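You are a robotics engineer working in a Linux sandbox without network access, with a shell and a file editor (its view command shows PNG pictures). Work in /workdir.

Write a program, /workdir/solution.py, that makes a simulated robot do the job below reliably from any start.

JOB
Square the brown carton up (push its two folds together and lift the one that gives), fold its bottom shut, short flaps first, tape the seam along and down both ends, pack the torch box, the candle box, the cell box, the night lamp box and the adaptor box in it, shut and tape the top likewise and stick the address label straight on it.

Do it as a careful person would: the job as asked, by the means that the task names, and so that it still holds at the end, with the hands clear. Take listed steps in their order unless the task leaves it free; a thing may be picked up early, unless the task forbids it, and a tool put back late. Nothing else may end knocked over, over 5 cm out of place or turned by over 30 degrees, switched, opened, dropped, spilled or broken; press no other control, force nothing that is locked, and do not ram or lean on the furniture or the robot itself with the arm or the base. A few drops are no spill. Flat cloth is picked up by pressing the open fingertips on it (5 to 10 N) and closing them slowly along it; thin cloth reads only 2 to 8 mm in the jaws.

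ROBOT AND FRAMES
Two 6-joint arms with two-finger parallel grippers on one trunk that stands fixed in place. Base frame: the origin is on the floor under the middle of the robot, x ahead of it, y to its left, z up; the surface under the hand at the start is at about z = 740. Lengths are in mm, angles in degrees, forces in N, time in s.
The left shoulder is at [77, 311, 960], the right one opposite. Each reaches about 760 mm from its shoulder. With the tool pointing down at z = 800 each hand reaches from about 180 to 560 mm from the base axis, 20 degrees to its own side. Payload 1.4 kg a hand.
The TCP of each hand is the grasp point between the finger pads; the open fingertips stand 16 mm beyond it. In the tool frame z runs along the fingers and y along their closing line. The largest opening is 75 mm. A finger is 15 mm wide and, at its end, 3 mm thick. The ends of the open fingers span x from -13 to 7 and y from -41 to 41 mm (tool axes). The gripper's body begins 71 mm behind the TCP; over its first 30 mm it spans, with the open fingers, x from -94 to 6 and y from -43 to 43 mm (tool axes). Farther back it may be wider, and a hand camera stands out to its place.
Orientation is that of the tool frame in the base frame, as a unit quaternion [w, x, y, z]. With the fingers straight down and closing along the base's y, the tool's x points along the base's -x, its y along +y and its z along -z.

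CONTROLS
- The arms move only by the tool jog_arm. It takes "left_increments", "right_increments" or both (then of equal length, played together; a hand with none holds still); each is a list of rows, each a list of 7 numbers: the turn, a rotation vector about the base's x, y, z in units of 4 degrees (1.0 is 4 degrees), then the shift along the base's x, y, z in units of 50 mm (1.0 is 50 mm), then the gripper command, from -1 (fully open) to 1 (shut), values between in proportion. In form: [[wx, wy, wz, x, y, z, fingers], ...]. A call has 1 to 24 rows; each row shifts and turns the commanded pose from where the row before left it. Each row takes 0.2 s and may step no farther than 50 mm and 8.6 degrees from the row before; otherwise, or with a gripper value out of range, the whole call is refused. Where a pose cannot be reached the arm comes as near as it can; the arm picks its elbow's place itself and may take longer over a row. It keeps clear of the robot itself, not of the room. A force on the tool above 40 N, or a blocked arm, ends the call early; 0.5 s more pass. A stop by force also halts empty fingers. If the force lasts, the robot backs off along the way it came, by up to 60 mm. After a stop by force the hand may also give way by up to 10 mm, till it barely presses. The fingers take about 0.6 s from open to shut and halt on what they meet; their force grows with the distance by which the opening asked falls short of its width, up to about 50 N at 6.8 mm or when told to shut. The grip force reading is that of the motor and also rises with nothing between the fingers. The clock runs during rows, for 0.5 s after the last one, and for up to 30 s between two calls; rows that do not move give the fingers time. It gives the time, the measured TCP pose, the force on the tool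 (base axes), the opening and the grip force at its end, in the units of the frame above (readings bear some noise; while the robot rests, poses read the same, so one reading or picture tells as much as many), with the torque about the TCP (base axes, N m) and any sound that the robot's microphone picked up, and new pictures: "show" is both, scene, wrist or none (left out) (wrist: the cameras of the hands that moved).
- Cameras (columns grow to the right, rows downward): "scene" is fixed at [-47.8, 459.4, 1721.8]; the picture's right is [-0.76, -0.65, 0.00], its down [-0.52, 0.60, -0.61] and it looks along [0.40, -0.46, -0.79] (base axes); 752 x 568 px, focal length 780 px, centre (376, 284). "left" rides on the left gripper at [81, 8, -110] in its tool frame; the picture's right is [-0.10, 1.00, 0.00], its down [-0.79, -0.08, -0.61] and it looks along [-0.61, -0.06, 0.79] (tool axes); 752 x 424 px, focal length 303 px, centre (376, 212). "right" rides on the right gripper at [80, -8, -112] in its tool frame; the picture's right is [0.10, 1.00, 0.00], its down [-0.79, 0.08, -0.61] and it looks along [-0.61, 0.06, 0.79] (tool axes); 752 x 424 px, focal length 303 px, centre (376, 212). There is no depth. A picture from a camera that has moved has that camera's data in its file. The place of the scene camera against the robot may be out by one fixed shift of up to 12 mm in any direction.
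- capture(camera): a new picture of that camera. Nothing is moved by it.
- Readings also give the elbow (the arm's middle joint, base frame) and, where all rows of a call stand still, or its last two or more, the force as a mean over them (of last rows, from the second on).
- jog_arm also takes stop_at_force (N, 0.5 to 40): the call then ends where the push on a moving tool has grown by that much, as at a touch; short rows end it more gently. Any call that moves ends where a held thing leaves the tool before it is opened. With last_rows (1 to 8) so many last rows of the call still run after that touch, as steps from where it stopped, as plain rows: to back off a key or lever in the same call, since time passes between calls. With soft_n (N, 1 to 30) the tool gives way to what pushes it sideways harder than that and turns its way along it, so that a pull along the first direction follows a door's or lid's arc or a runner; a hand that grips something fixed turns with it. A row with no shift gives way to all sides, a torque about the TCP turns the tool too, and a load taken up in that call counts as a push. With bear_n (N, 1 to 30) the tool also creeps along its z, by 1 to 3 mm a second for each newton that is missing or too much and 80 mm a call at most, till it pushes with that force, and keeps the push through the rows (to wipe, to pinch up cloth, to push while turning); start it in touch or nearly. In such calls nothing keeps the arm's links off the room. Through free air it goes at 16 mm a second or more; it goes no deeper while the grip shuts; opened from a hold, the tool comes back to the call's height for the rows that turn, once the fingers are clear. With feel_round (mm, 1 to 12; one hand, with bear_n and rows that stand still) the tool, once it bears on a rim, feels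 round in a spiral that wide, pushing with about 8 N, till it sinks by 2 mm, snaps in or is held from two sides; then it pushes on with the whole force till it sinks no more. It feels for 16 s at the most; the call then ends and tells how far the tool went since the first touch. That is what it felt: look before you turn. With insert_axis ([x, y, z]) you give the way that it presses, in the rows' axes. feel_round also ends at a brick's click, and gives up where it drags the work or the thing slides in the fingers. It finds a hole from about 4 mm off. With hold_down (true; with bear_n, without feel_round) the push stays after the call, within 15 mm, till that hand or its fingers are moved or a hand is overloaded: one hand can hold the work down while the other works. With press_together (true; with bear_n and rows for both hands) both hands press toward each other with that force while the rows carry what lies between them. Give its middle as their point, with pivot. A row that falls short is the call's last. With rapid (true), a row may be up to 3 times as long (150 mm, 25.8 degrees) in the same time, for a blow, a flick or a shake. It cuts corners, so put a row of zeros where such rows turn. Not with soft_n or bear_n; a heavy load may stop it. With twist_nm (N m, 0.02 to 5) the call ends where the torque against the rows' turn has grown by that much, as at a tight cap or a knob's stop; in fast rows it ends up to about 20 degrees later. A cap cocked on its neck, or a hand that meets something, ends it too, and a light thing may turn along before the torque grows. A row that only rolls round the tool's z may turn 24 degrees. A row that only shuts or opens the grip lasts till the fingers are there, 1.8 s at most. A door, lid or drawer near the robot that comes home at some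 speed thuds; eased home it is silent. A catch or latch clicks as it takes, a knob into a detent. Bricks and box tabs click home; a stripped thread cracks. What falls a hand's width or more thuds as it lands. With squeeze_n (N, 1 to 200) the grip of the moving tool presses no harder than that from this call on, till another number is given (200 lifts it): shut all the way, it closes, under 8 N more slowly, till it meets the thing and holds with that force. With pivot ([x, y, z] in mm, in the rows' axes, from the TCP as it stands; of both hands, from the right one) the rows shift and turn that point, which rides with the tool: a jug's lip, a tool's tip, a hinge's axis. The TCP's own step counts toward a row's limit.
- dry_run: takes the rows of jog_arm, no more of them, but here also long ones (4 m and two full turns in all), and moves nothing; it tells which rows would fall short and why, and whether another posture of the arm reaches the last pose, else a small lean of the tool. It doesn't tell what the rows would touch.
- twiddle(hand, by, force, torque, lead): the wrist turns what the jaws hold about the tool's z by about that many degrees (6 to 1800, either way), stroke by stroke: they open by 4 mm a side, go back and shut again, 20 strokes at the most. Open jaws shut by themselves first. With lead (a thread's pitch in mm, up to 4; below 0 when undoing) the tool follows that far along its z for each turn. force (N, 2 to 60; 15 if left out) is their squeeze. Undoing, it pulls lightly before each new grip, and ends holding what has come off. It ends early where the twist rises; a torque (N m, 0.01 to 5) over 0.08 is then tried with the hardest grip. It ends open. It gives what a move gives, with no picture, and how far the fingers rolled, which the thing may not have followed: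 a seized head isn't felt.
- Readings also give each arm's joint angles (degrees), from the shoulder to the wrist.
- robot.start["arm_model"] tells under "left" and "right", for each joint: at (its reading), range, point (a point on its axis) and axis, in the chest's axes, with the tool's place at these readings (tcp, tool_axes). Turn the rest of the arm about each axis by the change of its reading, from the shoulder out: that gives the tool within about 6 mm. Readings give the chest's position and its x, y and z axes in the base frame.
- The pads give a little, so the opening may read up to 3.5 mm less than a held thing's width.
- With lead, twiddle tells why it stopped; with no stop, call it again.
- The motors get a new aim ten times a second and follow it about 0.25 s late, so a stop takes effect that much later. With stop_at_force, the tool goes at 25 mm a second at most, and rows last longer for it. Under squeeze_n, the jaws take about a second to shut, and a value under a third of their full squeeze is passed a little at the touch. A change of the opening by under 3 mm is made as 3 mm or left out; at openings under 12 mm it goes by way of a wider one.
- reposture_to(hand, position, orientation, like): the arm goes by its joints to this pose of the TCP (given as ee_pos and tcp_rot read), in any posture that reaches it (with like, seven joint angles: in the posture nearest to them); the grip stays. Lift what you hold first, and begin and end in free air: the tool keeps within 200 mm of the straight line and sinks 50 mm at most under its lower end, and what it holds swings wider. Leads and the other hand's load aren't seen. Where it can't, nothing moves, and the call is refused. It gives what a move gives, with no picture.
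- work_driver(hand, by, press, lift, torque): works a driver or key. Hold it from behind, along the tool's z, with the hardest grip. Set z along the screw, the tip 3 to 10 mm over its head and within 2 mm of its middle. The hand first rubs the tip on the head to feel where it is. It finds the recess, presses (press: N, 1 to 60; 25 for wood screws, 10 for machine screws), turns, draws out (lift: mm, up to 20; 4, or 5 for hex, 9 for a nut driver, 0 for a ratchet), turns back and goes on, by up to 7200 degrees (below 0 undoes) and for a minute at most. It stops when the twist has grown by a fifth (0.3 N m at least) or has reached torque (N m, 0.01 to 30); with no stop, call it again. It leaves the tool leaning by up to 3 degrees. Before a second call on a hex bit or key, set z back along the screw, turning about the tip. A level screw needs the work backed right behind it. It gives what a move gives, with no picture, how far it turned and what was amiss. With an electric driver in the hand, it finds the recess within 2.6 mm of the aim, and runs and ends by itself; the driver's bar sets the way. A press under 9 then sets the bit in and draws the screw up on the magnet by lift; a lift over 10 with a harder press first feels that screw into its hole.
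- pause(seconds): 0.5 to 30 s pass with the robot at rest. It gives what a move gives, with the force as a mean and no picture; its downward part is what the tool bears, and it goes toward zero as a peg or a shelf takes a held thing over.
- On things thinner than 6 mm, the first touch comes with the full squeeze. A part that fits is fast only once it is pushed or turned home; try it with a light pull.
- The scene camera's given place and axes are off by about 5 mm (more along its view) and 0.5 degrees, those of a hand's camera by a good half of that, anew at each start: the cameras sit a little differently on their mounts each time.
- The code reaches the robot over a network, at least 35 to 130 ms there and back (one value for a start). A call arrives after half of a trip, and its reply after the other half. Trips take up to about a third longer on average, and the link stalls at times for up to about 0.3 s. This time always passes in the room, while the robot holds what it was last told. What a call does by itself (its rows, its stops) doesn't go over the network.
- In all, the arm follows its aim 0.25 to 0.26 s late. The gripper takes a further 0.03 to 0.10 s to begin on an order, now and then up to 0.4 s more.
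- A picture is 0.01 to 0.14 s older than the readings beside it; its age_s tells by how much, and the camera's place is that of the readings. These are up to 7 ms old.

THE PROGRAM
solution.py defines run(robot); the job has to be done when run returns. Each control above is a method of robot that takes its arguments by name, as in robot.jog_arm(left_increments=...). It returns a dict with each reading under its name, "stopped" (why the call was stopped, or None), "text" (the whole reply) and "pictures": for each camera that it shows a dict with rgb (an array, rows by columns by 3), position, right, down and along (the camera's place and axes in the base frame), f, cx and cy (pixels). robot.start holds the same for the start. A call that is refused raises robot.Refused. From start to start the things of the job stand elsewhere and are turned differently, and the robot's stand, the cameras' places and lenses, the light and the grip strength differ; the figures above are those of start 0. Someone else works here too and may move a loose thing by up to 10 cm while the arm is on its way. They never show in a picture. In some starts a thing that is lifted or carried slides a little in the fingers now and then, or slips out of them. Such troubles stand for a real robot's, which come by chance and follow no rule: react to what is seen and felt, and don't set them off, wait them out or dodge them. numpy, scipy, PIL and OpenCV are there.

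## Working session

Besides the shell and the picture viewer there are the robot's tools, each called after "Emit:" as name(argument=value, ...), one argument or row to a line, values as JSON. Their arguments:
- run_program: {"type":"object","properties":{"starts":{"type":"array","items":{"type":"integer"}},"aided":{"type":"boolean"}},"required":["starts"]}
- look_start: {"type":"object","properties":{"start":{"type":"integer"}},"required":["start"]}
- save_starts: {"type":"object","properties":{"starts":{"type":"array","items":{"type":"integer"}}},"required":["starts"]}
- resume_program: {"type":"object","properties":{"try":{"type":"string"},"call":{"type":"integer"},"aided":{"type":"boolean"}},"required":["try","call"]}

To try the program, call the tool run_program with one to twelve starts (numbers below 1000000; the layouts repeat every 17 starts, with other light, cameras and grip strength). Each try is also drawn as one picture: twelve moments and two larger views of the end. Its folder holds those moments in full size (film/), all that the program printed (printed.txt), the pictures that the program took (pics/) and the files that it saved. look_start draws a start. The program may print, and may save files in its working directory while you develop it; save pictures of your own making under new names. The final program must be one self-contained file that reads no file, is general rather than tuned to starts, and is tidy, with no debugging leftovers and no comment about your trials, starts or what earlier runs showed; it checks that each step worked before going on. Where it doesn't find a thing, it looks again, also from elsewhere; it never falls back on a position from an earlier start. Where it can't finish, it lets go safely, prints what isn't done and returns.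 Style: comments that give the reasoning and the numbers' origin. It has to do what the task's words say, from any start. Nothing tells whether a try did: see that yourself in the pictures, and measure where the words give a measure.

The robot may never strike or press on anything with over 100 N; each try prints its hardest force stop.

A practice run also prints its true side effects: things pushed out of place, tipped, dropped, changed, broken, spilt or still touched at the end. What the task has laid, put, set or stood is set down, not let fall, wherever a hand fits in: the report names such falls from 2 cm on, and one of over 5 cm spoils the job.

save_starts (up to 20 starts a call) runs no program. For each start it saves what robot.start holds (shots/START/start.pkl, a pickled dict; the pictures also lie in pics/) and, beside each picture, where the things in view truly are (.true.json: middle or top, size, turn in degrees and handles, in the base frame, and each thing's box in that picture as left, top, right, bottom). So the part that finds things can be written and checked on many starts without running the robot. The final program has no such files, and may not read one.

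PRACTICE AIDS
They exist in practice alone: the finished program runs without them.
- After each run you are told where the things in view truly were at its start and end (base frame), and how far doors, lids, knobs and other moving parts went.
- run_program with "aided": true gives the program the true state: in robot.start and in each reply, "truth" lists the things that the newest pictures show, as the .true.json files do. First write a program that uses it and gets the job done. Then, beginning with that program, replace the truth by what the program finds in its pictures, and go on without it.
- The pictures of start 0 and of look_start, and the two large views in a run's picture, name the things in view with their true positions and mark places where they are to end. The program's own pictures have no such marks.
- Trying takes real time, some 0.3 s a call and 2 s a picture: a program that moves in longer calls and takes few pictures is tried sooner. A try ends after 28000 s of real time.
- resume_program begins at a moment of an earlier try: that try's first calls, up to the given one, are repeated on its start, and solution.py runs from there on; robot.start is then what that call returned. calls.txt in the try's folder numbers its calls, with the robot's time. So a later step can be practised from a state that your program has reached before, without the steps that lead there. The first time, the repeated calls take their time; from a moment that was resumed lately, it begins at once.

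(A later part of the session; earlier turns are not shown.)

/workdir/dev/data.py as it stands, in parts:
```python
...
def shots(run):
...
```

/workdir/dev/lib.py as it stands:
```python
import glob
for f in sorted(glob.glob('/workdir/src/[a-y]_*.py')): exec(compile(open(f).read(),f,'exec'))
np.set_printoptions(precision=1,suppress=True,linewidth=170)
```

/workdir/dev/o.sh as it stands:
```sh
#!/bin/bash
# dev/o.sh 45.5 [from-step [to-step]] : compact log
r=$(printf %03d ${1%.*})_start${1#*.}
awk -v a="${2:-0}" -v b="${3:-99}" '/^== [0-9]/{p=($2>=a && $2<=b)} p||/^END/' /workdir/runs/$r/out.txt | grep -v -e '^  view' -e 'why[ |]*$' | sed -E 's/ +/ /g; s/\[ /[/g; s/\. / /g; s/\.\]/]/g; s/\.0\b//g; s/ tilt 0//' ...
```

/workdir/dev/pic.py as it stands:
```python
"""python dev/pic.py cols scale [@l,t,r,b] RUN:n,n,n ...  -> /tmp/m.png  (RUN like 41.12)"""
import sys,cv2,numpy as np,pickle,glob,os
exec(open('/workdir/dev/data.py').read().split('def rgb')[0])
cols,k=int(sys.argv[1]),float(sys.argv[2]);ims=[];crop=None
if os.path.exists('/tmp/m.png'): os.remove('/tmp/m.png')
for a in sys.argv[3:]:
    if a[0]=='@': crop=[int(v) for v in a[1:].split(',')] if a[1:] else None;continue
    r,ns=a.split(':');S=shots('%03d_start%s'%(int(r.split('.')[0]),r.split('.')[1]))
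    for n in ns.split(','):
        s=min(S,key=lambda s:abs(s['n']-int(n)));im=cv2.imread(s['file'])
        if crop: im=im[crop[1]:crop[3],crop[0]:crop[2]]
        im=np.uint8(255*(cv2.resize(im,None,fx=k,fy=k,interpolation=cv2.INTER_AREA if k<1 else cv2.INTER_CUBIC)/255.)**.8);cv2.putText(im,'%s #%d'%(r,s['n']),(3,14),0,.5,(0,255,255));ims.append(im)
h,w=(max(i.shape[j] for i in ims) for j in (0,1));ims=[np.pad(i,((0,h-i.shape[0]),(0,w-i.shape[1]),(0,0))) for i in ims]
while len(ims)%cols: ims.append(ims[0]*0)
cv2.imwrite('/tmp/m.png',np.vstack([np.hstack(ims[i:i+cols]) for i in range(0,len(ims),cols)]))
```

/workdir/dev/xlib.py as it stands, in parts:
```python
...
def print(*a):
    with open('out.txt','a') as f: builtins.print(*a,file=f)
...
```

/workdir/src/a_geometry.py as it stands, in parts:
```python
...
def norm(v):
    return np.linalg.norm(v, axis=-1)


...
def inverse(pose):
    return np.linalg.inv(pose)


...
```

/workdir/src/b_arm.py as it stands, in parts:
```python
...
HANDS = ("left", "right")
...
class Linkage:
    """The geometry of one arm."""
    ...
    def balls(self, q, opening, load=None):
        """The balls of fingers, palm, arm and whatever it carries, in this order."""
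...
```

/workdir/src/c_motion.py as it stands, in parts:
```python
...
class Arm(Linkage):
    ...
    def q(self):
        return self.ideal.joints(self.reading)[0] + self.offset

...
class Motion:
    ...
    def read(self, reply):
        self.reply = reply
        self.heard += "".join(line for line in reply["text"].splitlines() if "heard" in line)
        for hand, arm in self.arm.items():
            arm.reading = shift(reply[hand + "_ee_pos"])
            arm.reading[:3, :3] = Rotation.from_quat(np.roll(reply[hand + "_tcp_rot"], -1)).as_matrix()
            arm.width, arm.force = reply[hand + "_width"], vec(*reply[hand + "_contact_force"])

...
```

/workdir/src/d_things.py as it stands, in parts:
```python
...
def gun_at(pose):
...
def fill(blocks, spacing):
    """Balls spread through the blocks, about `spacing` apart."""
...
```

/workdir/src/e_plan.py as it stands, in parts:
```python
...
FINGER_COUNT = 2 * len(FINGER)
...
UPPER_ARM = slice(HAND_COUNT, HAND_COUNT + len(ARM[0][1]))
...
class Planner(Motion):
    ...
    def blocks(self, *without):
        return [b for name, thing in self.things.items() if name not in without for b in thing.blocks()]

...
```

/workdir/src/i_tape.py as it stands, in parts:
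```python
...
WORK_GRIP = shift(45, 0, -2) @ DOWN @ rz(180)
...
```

View /tmp/m.png

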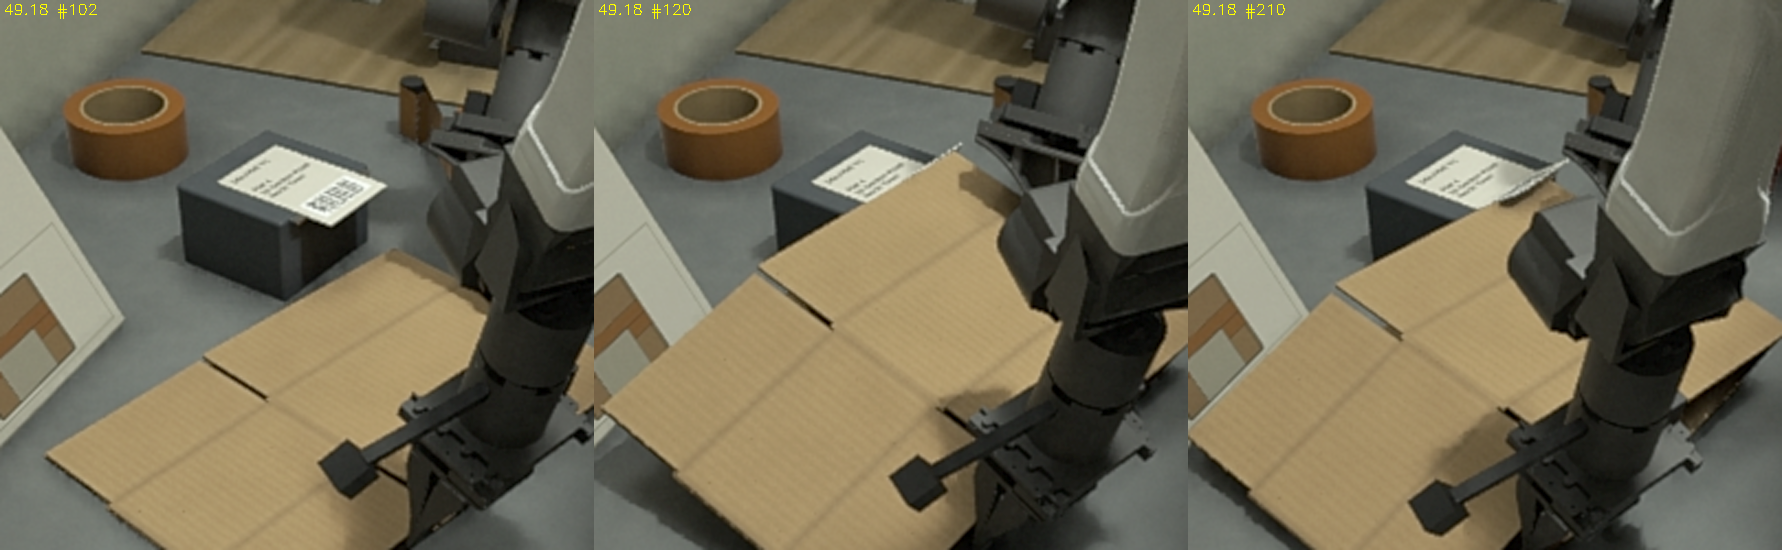

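```bash
cd /workdir
cat src/f_*
```

```text
# ---------------------------------------------------------------------------------------------
# Seeing. A thing is first found roughly by its colour; then its outline is laid on the edges in
# the pictures. The same fit measures the errors of the joints' readings and the cameras' mounts.
# ---------------------------------------------------------------------------------------------


def above(value, level, width):
    return 0.5 + 0.5 * np.tanh((value - level) / width)


# How likely a pixel has a colour, from log(red / green), log(green / blue) and log(brightness),
# each less that of the grey table, which takes out the light's and the camera's cast.
COLOURS = {
    "brown": lambda u, v, w: above(u, 0.17, 0.06) * above(v, 0.25, 0.1) * above(-u, -0.6, 0.1),
    "orange": lambda u, v, w: above(u, 0.5, 0.15) * above(v, 0.3, 0.2),
    "yellow": lambda u, v, w: above(v - 2 * np.abs(u - 0.04), 0.3, 0.08),
    "red": lambda u, v, w: above(u - v, 0.45, 0.2),
    "green": lambda u, v, w: above(-u, 0.12, 0.1) * above(v, 0.15, 0.1),
    "blue": lambda u, v, w: above(-u - v, 0.35, 0.2) * above(-v, 0.05, 0.08),
    "white": lambda u, v, w: above(w, 0.35, 0.25) * above(-u - v, -0.45, 0.12),
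    "grey": lambda u, v, w: above(-np.abs(u + v), -0.15, 0.05) * above(-np.abs(w), -0.45, 0.15),
    "black": lambda u, v, w: above(-w, 0.6, 0.35),
}
# How far a camera's mount may be out (shift, turn), and for a hand's camera also the base of its
# arm (shift, turn) and the readings of the six joints; after the robot's description.
MOUNT, BASE, JOINTS = slice(0, 6), slice(6, 12), slice(12, 18)
HAND_ERRORS = np.repeat([2.0, 0.3, 8.0, 0.6, 2.0, 2.5], 3)
CAMERA_ERRORS = {"left": HAND_ERRORS, "right": HAND_ERRORS, "scene": np.repeat([8, 0.5, 0, 0, 0, 0], 3)}
JITTER = np.repeat([0.8, 0.2], 3)       # what the play in the joints adds from picture to picture


def sample(image, pixels):
    flat = pixels.reshape(-1, pixels.shape[-2], 2).astype(np.float32)
    return cv2.remap(image, flat, None, cv2.INTER_LINEAR).reshape(pixels.shape[:-1] + image.shape[2:])


def shades_of(rgb):
    """What COLOURS goes by. The 10 grey levels keep the grain in dark places from counting."""
    return np.log(rgb + 10) @ np.float32([[1, 0, 1 / 3], [-1, 1, 1 / 3], [0, -1, 1 / 3]])


def depth_along(eye, rays, blocks):
    """How far each ray (of length 1) runs before it meets one of the blocks."""
    depth = np.full(rays.shape[:-1], np.inf)
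    for pose, half in blocks:
        start, way = place(inverse(pose), eye), rays @ pose[:3, :3] + 1e-12
        a, b = (-half - start) / way, (half - start) / way
        enter, leave = np.minimum(a, b).max(-1), np.maximum(a, b).min(-1)
        depth = np.where((enter < leave) & (enter > 0), np.minimum(depth, enter), depth)
    return depth


class Camera:
    def __init__(self, name):
        self.name = name
        self.errors = np.zeros(18)      # as in CAMERA_ERRORS
        self.grey = None                # the table's colour to this camera
        self.mount = None               # its pose on its hand


class View:
    """A picture, and how the arms stood when it was taken."""

    def __init__(self, camera, picture, arms):
        self.camera, self.focal, self.centre = camera, picture["f"], vec(picture["cx"], picture["cy"]) - 0.5
        self.mount = shift(picture["position"])
        self.mount[:3, :3] = np.transpose([picture[axis] for axis in ("right", "down", "along")])
        if camera.name in arms:
            self.mount = inverse(arms[camera.name].reading) @ self.mount
        self.arms = {hand: (arm.q - arm.offset, arm.width, arm) for hand, arm in arms.items()}
        self.rgb = cv2.GaussianBlur(np.float32(picture["rgb"]), (0, 0), 0.8)
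        self.aim()

    def pose_with(self, errors):
        name = self.camera.name
        pose = self.mount @ twist(errors[MOUNT])
        if name in HANDS:
            pose = Linkage(name, errors[BASE]).tool_pose(self.arms[name][0] + errors[JOINTS]) @ pose
        return pose

    def aim(self):
        """Work out where the camera was, and which pixels the arms leave free."""
        self.pose = self.pose_with(self.camera.errors)
        self.free = np.ones(self.rgb.shape[:2], np.float32)
        balls = [move_balls(inverse(self.pose), fill(BODY[:1], 40) + (0, 0, 0, 12))]
        for hand, (q, width, arm) in self.arms.items():
            if hand == self.camera.name:
                balls.append(move_balls(inverse(self.mount), hand_balls(width)[:-7] + (0, 0, 0, 3)))
            else:
                balls.append(move_balls(inverse(self.pose), arm.balls(q + arm.offset, width) + (0, 0, 0, 18)))
        for x, y, z, radius in np.vstack(balls):
            if z > radius:
                middle = np.int32(self.centre + vec(x, y) * self.focal / z)
                cv2.circle(self.free, middle.tolist(), int(self.focal * radius / z), 0, -1)

    def project(self, points, pose=None):
        local = place_all(inverse(self.pose if pose is None else pose), points)
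        return self.centre + self.focal * local[..., :2] / np.maximum(local[..., 2:], 1)

    def table_shades(self):
        """The shades of the pixels that are neither coloured nor the robot's, on the table."""
        pixels = self.project(vec(*np.meshgrid(np.arange(330, 620, 8), np.arange(-480, 300, 8)), TABLE))
        shades = shades_of(sample(self.rgb, pixels))[sample(self.free, pixels) > 0.99]
        return shades[np.abs(shades[:, 0] + shades[:, 1]) < 0.35]

    def colour(self, name, rgb):
        return COLOURS[name](*np.moveaxis(shades_of(rgb) - np.float32(self.camera.grey), -1, 0))

    def map_of(self, colour):
        """At half size: where the colour shows, and where anything but the robot does."""
        free = self.free[::2, ::2]
        return cv2.blur(np.dstack([self.colour(colour, self.rgb[::2, ::2]) * free, free]), (3, 3))


def find(thing, views, reach, turn, allowed=lambda poses: 1):
    """The thing, moved over the table to where its colours show on it but not round it."""
    looks, middle, marks = thing.but(skin=thing.marks or thing.skin).looks(), origin(thing.pose), []
    for colour in dict(looks):
        blocks = [b for c, b in looks if c == colour]
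        inside = fill(blocks, min(50, max(b[1].max() for b in blocks) / 3))[:, :3] - middle
        centre, size, angle = cv2.minAreaRect(np.float32(corners(blocks) - middle)[:, :2].copy())
        frame = cv2.boxPoints((centre, np.add(size, 24), angle))
        ring = np.linspace(frame, np.roll(frame, 1, 0), 8, endpoint=False).reshape(-1, 2)
        beside = np.argmax(inside[:, 2] - 3 * norm(ring[:, None] - inside[:, :2]), 1)
        ring = vec(*ring.T, inside[beside, 2])      # as high as the thing is next to it
        inside = np.random.default_rng(0).permutation(inside)[:80]
        weights = np.r_[np.ones(len(inside)) / len(inside), -0.8 * np.ones(len(ring)) / len(ring)]
        maps = [view.map_of(colour) for view in views]
        marks.append((np.vstack([inside, ring]), weights, maps))

    def moves(rows):
        return shift(middle) @ shift(rows[..., 0], rows[..., 1], 0) @ rz(rows[..., 2])

    def merit(rows):
        total = 0
        for points, weights, maps in marks:
            points = place_all(moves(rows), points)
            sums = sum(sample(m, view.project(points) / 2) for m, view in zip(maps, views))
            total = total + sums[..., 0] / (sums[..., 1] + 1) @ weights    # a mean over who sees it
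        return total * allowed(moves(rows) @ shift(-middle) @ thing.pose)

    most = np.r_[np.broadcast_to(reach, 2), turn]
    row, _ = search(merit, -most, most, int(300 + most[0] * most[1] / 50), 6)
    close = np.minimum(most, (40, 40, 90))
    row, _ = search(merit, row - close, row + close, 300, 9)
    return thing.but(pose=moves(row) @ shift(-middle) @ thing.pose)


class Outline:
    """Points on the outline of a thing in one view, and the edges that cross near each."""

    def __init__(self, thing, view, others, reach):
        self.view, eye, looks = view, origin(view.pose), thing.looks()
        rows = []       # (frame's number, point, tangent, outward) in that frame
        for number, (_, (pose, half)) in enumerate(looks):
            seen_from = place(inverse(pose), eye)
            for along, a, b, i, j in [(k, (k + 1) % 3, (k + 2) % 3, i, j)
                                      for k in range(3) for i in (-1, 1) for j in (-1, 1)]:
                # An edge is on the outline where just one of its two faces is turned to the camera.
                if half[along] > 5 and (i * seen_from[a] > half[a]) != (j * seen_from[b] > half[b]):
                    tangent, outward = np.eye(3)[along], i * np.eye(3)[a] + j * np.eye(3)[b]
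                    for t in np.linspace(3 - half[along], half[along] - 3, int(2 + half[along] ** 0.6)):
                        rows.append(np.r_[number, outward * half + t * tangent, tangent, outward])
        for middle, radius in thing.rims:
            if place(inverse(thing.pose), eye)[2] > middle[2] + 20:
                for turned in rz(np.linspace(0, 360, int(6 + radius / 2), endpoint=False)):
                    rows.append(np.r_[-1, middle + radius * turned[:3, 0], turned[:3, 1], turned[:3, 0]])
        rows = np.reshape(rows, (-1, 10))
        self.numbers, self.local = rows[:, 0].astype(int), rows[:, 1:4]
        frames, points = self.frames(thing)[self.numbers], self.points(self.frames(thing))
        across = unit(np.cross(points - eye, rotate(frames, rows[:, 4:7])))
        across *= np.sign((across * rotate(frames, rows[:, 7:])).sum(-1))[:, None]

        def behind(step, blocks):
            return depth_along(eye, unit(points + step * across - eye), blocks) - norm(points - eye)

        # An edge in front of the thing itself counts if it stands well off it, and off the outline.
        close, wide = (behind(step, [b for _, b in looks]) for step in (0.7, 7))
        outer = np.isinf(close) & (self.numbers >= 0)
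        inner = (close > 12) & (wide > 12) & np.isfinite(wide) | (self.numbers < 0)
        pixels = view.project(points)
        tangents = unit(view.project(points + rotate(frames, rows[:, 4:7])) - pixels)
        normals = tangents[:, ::-1] * (1, -1)
        normals *= np.sign(((view.project(points + across) - pixels) * normals).sum(-1))[:, None]
        keep = (outer & np.isinf(wide) | inner & ~outer) & (behind(1, others) > -3)
        keep &= sample(view.free, pixels[:, None] + normals[:, None] * [[-4], [4]]).min(-1) > 0.99
        self.numbers, self.local, self.pixels, self.normals = (
            a[keep] for a in (self.numbers, self.local, pixels, normals))
        if keep.any():
            self.scan(tangents[keep], outer[keep], np.array([c for c, _ in looks])[self.numbers],
                      int(3 + reach * view.focal / norm(points - eye).mean()), min(0.4, 2 / reach))

    def scan(self, tangents, outer, colours, reach, stray):
        """Across each point: where the picture changes most (`at`, in pixels) and how clearly.

        An edge where the thing's colour does not end counts by `stray` only."""
        steps = np.arange(-reach - 3, reach + 4)
        line = self.pixels[:, None] + self.normals[:, None] * steps[:, None]
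        rgb = sum(sample(self.view.rgb, line + t * tangents[:, None]) for t in (-2, 0, 2)) / 3
        shades = shades_of(rgb)
        change = norm(rgb[:, 2:] - rgb[:, :-2])
        before, here, after = change[:, 1:-3], change[:, 2:-2], change[:, 3:-1]
        self.at = steps[3:-3] + 0.5 * (after - before) / np.maximum(2 * here - before - after, 1e-6)
        # Brightness counts for less than colour, since shadows change it too.
        contrast = norm((shades[:, 4:-2] - shades[:, 2:-4]) * (1, 1, 0.4))
        free = sample(self.view.free, line) > 0.99
        self.clear = (here >= before) * (here > after) * free[:, :-6] * free[:, 6:] / (1 + 0.01 / (contrast**2 + 1e-9))
        for colour in set(colours[outer]):
            has = self.view.colour(colour, rgb)
            right = outer & (colours == colour)
            self.clear[right] *= (stray + 1.2 * has[:, :-6] * (1 - has[:, 6:]))[right]

    @staticmethod
    def frames(thing):
        return np.array([pose for _, (pose, _) in thing.looks()] + [thing.pose])

    def points(self, frames):
        return place(frames[self.numbers], self.local)

    def offsets(self, frames, pose):
        """By how many pixels the points move outward, with the thing and the camera placed so."""
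        return ((self.view.project(self.points(frames), pose) - self.pixels) * self.normals).sum(-1)

    def match(self, offsets, blur):
        """The edge that each point is drawn to, and how surely (0 to 1) there is one."""
        pull = self.clear * np.exp(-0.5 * np.minimum(((self.at - offsets[:, None]) / blur) ** 2, 50))
        total = pull.sum(-1) + 1e-9
        return (pull * self.at).sum(-1) / total, total / (total + 0.15)


def fit_once(things, freedoms, views, others, reach, calibrate):
    """Move the things' outlines onto the edges within `reach` mm of them.

    The unknowns, each in units of how far it may be out, are the things' freedoms, a jitter for
    each view and, to calibrate, the cameras' errors. The outlines are linear in them."""
    cameras = list(dict.fromkeys(v.camera for v in views)) if calibrate else []
    ends = np.cumsum([0] + [len(f) for f in freedoms] + [6] * len(views) + [18] * len(cameras))
    columns = {id(key): slice(a, b) for key, a, b in zip(things + views + cameras, ends, ends[1:])}
    tiny, outlines, expected = 0.01, [], np.zeros(ends[-1])
    for camera in cameras:
        expected[columns[id(camera)]] = -camera.errors / np.maximum(CAMERA_ERRORS[camera.name], 1e-9)
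    for thing, freedom in zip(things, freedoms):
        frames = Outline.frames(thing)
        nudged = [Outline.frames(thing.varied(by)) if by.any() else frames for by in tiny * np.diag(freedom)]
        hiding = list(others) + [b for t in things if t is not thing for b in t.blocks()]
        for view in views:
            line = Outline(thing, view, hiding, reach)
            if len(line.pixels) < 5:
                continue
            line.thing, line.slopes = thing, np.zeros((ends[-1], len(line.pixels)))
            line.slopes[columns[id(thing)]] = [line.offsets(f, view.pose) / tiny for f in nudged]
            line.slopes[columns[id(view)]] = [line.offsets(frames, view.pose @ twist(by)) / tiny
                                              for by in tiny * np.diag(JITTER)]
            if calibrate:
                line.slopes[columns[id(view.camera)]] = [
                    line.offsets(frames, view.pose_with(view.camera.errors + by)) / tiny
                    for by in tiny * np.diag(CAMERA_ERRORS[view.camera.name])]
            outlines.append(line)
    unknowns = np.zeros(ends[-1])
    for share in np.linspace(1, 0, 14):
        normal, right = np.eye(ends[-1]), expected.copy()
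        for line in outlines:
            widest = line.at.shape[1] / 4
            blur = max(1.0, widest / 5) ** (1 - share) * widest ** share
            edge, sure = line.match(unknowns @ line.slopes, blur)
            normal += (line.slopes * sure) @ line.slopes.T / (1 + blur) ** 2
            right += (line.slopes * sure) @ edge / (1 + blur) ** 2
        unknowns = np.linalg.solve(normal, right)
    for camera in cameras:
        camera.errors = camera.errors + unknowns[columns[id(camera)]] * CAMERA_ERRORS[camera.name]
    for view in views if calibrate else ():
        view.aim()
    for view in views: view.jitter = unknowns[columns[id(view)]] * JITTER  # DEBUG
    fit_once.lines = [(l, unknowns @ l.slopes) for l in outlines]  # DEBUG
    doubts, fitted = np.sqrt(np.diag(inverse(normal))), []
    for thing, freedom in zip(things, freedoms):
        hits = [line.match(unknowns @ line.slopes, 1.2)[1] > 0.4 for line in outlines if line.thing is thing]
        fitted.append(thing.varied(unknowns[columns[id(thing)]] * freedom))
        fitted[-1].proof = np.concatenate(hits + [[False] * 5]).mean()  # the share of it that showed
        fitted[-1].doubt = doubts[columns[id(thing)]] * freedom
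    return fitted


def fit(things, freedoms, views, others=(), reaches=(14, 4), calibrate=False):
    for reach in reaches:
        things = fit_once(things, freedoms, views, others, reach, calibrate)
    return things
```

```bash
cd /workdir; python dev/pic.py 3 1.5 @200,0,560,300 50.22:278,709,784 @280,200,640,500 50.22:376,823,664;  W=100 dev/o.sh 49.18 3 3 | grep -E '^ \(|>>|plan hold|TROUBLE|why' | grep -v "upper arm" | cut -c1-90 | head -44
```

```text
 >> 365 stopped in row 7 (right hand): the held thing left the tool; the commanded pose is
!! TROUBLE stopped in row 7 (right hand): the held thing left the tool; the commanded pose
 (150.5, 0, 85) [150.3 -2.3 0.3] -0.3 
 plan hold the carton [-70 0 0 -3.3 27.7 0 ] risk 0.01
 (137.5, -47, 85) [137.9 0.5 -47.2] 0 
 (125.5, -47, 85) [118.5 -2.2 -54.8] -0.9 
 (125.5, -26, 85) [118.6 -4 -34.9] -1.1 
 (125.5, -5, 85) [119 -2.3 -14.4] -1 
 (137.5, -5, 85) [135.9 -1.4 -7.3] -0.2 
 (137.5, -47, 85) [135.8 -0.9 -48.4] -0.2 
 (125.5, -47, 85) [119.2 -2.5 -52.8] -0.7 
 (125.5, -26, 85) [119.5 -2.6 -37.1] -0.9 rip
 (125.5, -5, 85) [119.5 -1.7 -14.1] -0.8 
 (104, 18, 75) [106.9 3.9 19 ] 0.5 
 (104, 12, 72) [99.5 4.1 14.6] 0.9 rip
 (80, 12, 72) [82.5 3.5 15.1] 0.8 
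 (60, 12, 72) [52.5 4.3 15.2] 0.8 rip #413 [378, 4, 866] yaw -39 tilt 90 bbf=90 btf=2 fbf=
 plan hold the carton [-17.7 55 31.1 0 40.7 -13.5] risk 0.07
 (20, 12, 62) [17.4 5.6 15.1] 1.1 rip
 (-25, 12, 55) [-23.7 2 14.6] 0.3 rip
 (-60, 12, 55) [-60 2.3 14.5] 0.5 rip
 (-85, 12, 50) [-84.7 3.3 14.6] 0.9 rip
 (-103, 12, 45) [-103.2 2.5 14.5] 0.6 rip #423 [378, 4, 866] yaw -39 tilt 90 bbf=90 btf=2 
 >> 424 right hand out of reach, approached as far as the arm can: row 8 (row 8: the arm w
 (-137.5, -22, 45) [-100.4 2 16.8] 0.6 
 (-137.5, -20, 45) [-130.6 11.7 7.6] 4.5 
 (-125.5, -20, 45) [-126.8 8.6 -1 ] 2.8 
 (-125.5, -35, 45) [-127.1 12.4 -1.7] 4.2 
 (-125.5, -50, 45) [-127.4 18.2 -2.2] 6.4 
 (-137.5, -50, 45) [-134.4 18.6 -1.9] 6.7 
 (-137.5, -20, 45) [-135.1 13.6 -1.2] 3.2 rip
 (-125.5, -20, 45) [-129.3 5.9 -3.6] 1.6 
 (-125.5, -35, 45) [-128.9 8.9 -4.4] 3 
 (-125.5, -50, 45) [-129.9 15.4 -4.7] 5.3 
 (-137.5, -50, 45) [-136.7 14.2 -4.5] 6 
 (-137.5, -20, 45) [-134.2 -5.2 -3.7] 0.1 
 (-125.5, -20, 45) [-127.1 2.6 -4.6] 1.8 
 (-125.5, -35, 45) [-128 7.2 -5.6] 3.3 
 (-125.5, -50, 45) [-128.7 15.4 -7.6] 5.2 
 (-137.5, -50, 45) [-137.7 19.3 -10.2] 5.4 
 (-137.5, -20, 45) [-139 12.9 -8.9] 2.1 
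 (-125.5, -20, 45) [-127.6 3.6 -5.7] 1.9 
 (-125.5, -35, 45) [-127.6 7.5 -6.4] 3.8 
 (-125.5, -50, 45) [-127.7 13.5 -7 ] 5.8 
```

View /tmp/m.png

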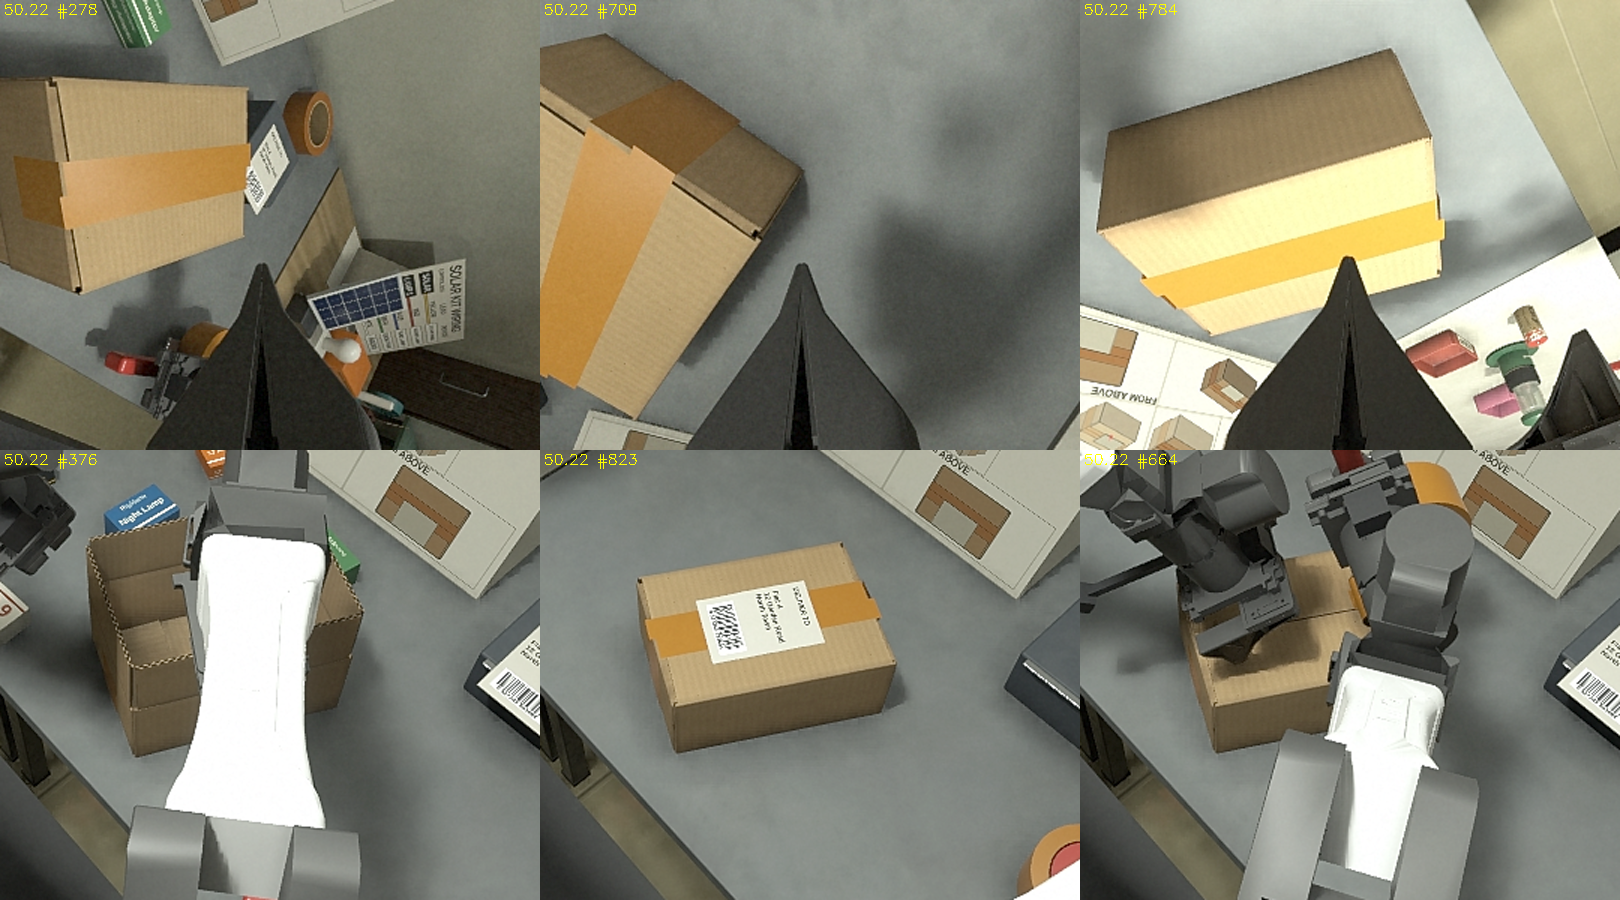

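```bash
cd /workdir; export OMP_NUM_THREADS=1 OPENBLAS_NUM_THREADS=1; W=130 dev/o.sh 49.18 3 3 | grep -E '#|>>|plan hold' | grep -v -e "upper arm" -e see | cut -c1-130 | sed -n '5,16p'; cat > /tmp/a.py <<'E'
exec(open('/workdir/dev/lib.py').read())
exec(open('/workdir/dev/data.py').read().split('def rgb')[0])
names=['f']*FINGER_COUNT+['rail']*12+['motor']*4+['stalk']*6+['cam']+['upper']*4+['fore']*6+['wrist']*2+['gun']*99
for r,a,b,g in (('049_start18',420,530,1),('050_start22',240,250,1)):
  for s in shots(r):
    if a<=s['n']<=b and s['camera']=='scene':
        L=s['last'];q={h:np.delete(L[h+'_joint angles'],2) for h in HANDS}
        B={h:Linkage(h).balls(q[h],L[h+'_width'],fill(gun_at(inverse(WORK_GRIP)).blocks(),45) if h=='right' else None) for h in HANDS}
        D=norm(B['left'][:,None,:3]-B['right'][None,:,:3])-B['left'][:,None,3]-B['right'][None,:,3]
        i,j=np.unravel_index(D.argmin(),D.shape);U=D[UPPER_ARM];k=U.min(0).argmin()
        print(s['n'],q['left'],q['right'],names[i],names[j],D.min().round(),'| upper',names[k],U.min().round())
E
python /tmp/a.py; python dev/pic.py 2 0.9 49.18:423,446
```

```text
 (60, 12, 72) [52.5 4.3 15.2] 0.8 rip #413 [378, 4, 866] yaw -39 tilt 90 bbf=90 btf=2 fbf=90 lbf=90 lw=87 rbf=92 rw=87
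 plan hold the carton [-17.7 55 31.1 0 40.7 -13.5] risk 0.07
 (-103, 12, 45) [-103.2 2.5 14.5] 0.6 rip #423 [378, 4, 866] yaw -39 tilt 90 bbf=90 btf=2 fbf=90 lbf=90 lw=87 rbf=92 rw=87
 >> 424 right hand out of reach, approached as far as the arm can: row 8 (row 8: the arm would meet the other arm; short by 10 mm 
 (-137.5, -50, 45) [-140.4 15.7 -12.4] 4.9  #446 [377, 2, 866] yaw -39 tilt 90 bbf=90 fbf=90 lbf=90 lw=87 rbf=92 rw=87
 >> 450 right hand out of reach, approached as far as the arm can: row 1 (row 1: the arm would meet the other arm; short by 9 mm a
 >> REFUSED 451 reposture_to it found no way there; nothing moved
!! TROUBLE the tape has a gap #462 [377, 2, 866] yaw -39 tilt 90 bbf=90 fbf=90 lbf=90 lw=87 rbf=92 rw=87
 plan hold the carton [-70 0 0 -1.1 27.3 0 ] risk 0.01
 hold [-95.9 -2.2 -2.6] #495 [377, 2, 866] yaw -39 tilt 90 bbf=90 fbf=90 ftf=2 lbf=90 lw=87 rbf=92 rw=87
 (60, 12, 72) [58.5 6.6 14.8] 3.2 rip #509 [377, 2, 866] yaw -39 tilt 90 bbf=90 fbf=90 ftf=2 lbf=90 lw=87 rbf=92 rw=87
 plan hold the carton [-20 55 27.4 0 38.5 -9.4] risk 0.12
423 [ 12.2  21.6 100.1  28.4  51.  -19.2] [ 78.3  14.5 110.8 -38.  116.4 -45.7] upper gun 6.0 | upper gun 6.0
446 [ 12.2  21.3 100.3  28.4  50.9 -19.2] [ 82.8  22.  112.3 -52.2 119.8 -48.3] upper gun -16.0 | upper gun -16.0
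462 [-19.7  -9.9  89.8  77.9  63.3 -43.9] [-43.   11.7 133.   32.3  86.2  90. ] upper upper 553.0 | upper upper 553.0
469 [-19.9  -9.7  89.7  77.9  63.3 -44.2] [-42.7  -4.3 112.5  56.5  90.4 -72.5] upper upper 502.0 | upper upper 502.0
472 [-19.9  -9.7  89.7  77.9  63.3 -44.2] [-44.8  14.1 132.7  30.6  86.   86. ] upper upper 558.0 | upper upper 558.0
479 [ -4.9  -8.  110.3  55.6  30.9  33. ] [-41.8  12.1 132.1  33.9  90.   90.9] f upper 498.0 | upper upper 556.0
484 [ -4.9  -8.  110.4  55.6  30.9  33. ] [ 17.   11.1  94.4 -15.4  54.   -9.1] f gun 280.0 | upper upper 494.0
489 [ 30.7   8.4  91.5  54.7  85.7 -10.1] [ 17.4  13.4 106.8 -33.3  56.2  -6. ] f rail 138.0 | upper fore 448.0
495 [ 31.8   8.3 107.4  43.7  88.1 -10. ] [ 17.4  13.5 106.9 -33.3  56.2  -6. ] wrist rail 159.0 | upper fore 448.0
509 [ 31.8   8.3 107.5  43.6  88.1  -9.9] [ 37.6   2.3 117.7 -34.9  76.3 -17.6] wrist f 34.0 | upper rail 304.0
519 [ 13.7  21.2  98.9  31.3  54.8 -17.3] [ 79.7  14.  113.2 -42.8 121.6 -45.4] upper gun 11.0 | upper gun 11.0
525 [ 13.7  21.1  98.9  31.2  54.8 -17.3] [ 82.4  21.3 119.4 -55.3 120.2 -46.1] upper gun 12.0 | upper gun 12.0
242 [ 18.8  25.1  96.   25.5  49.3 -12.7] [ 77.9   1.9 126.2 -38.6 116.3 -45. ] upper gun 31.0 | upper gun 31.0
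248 [ 18.8  25.1  96.   25.4  49.3 -12.7] [ 82.   13.1 128.3 -52.3 123.7 -45. ] upper gun 30.0 | upper gun 30.0
```

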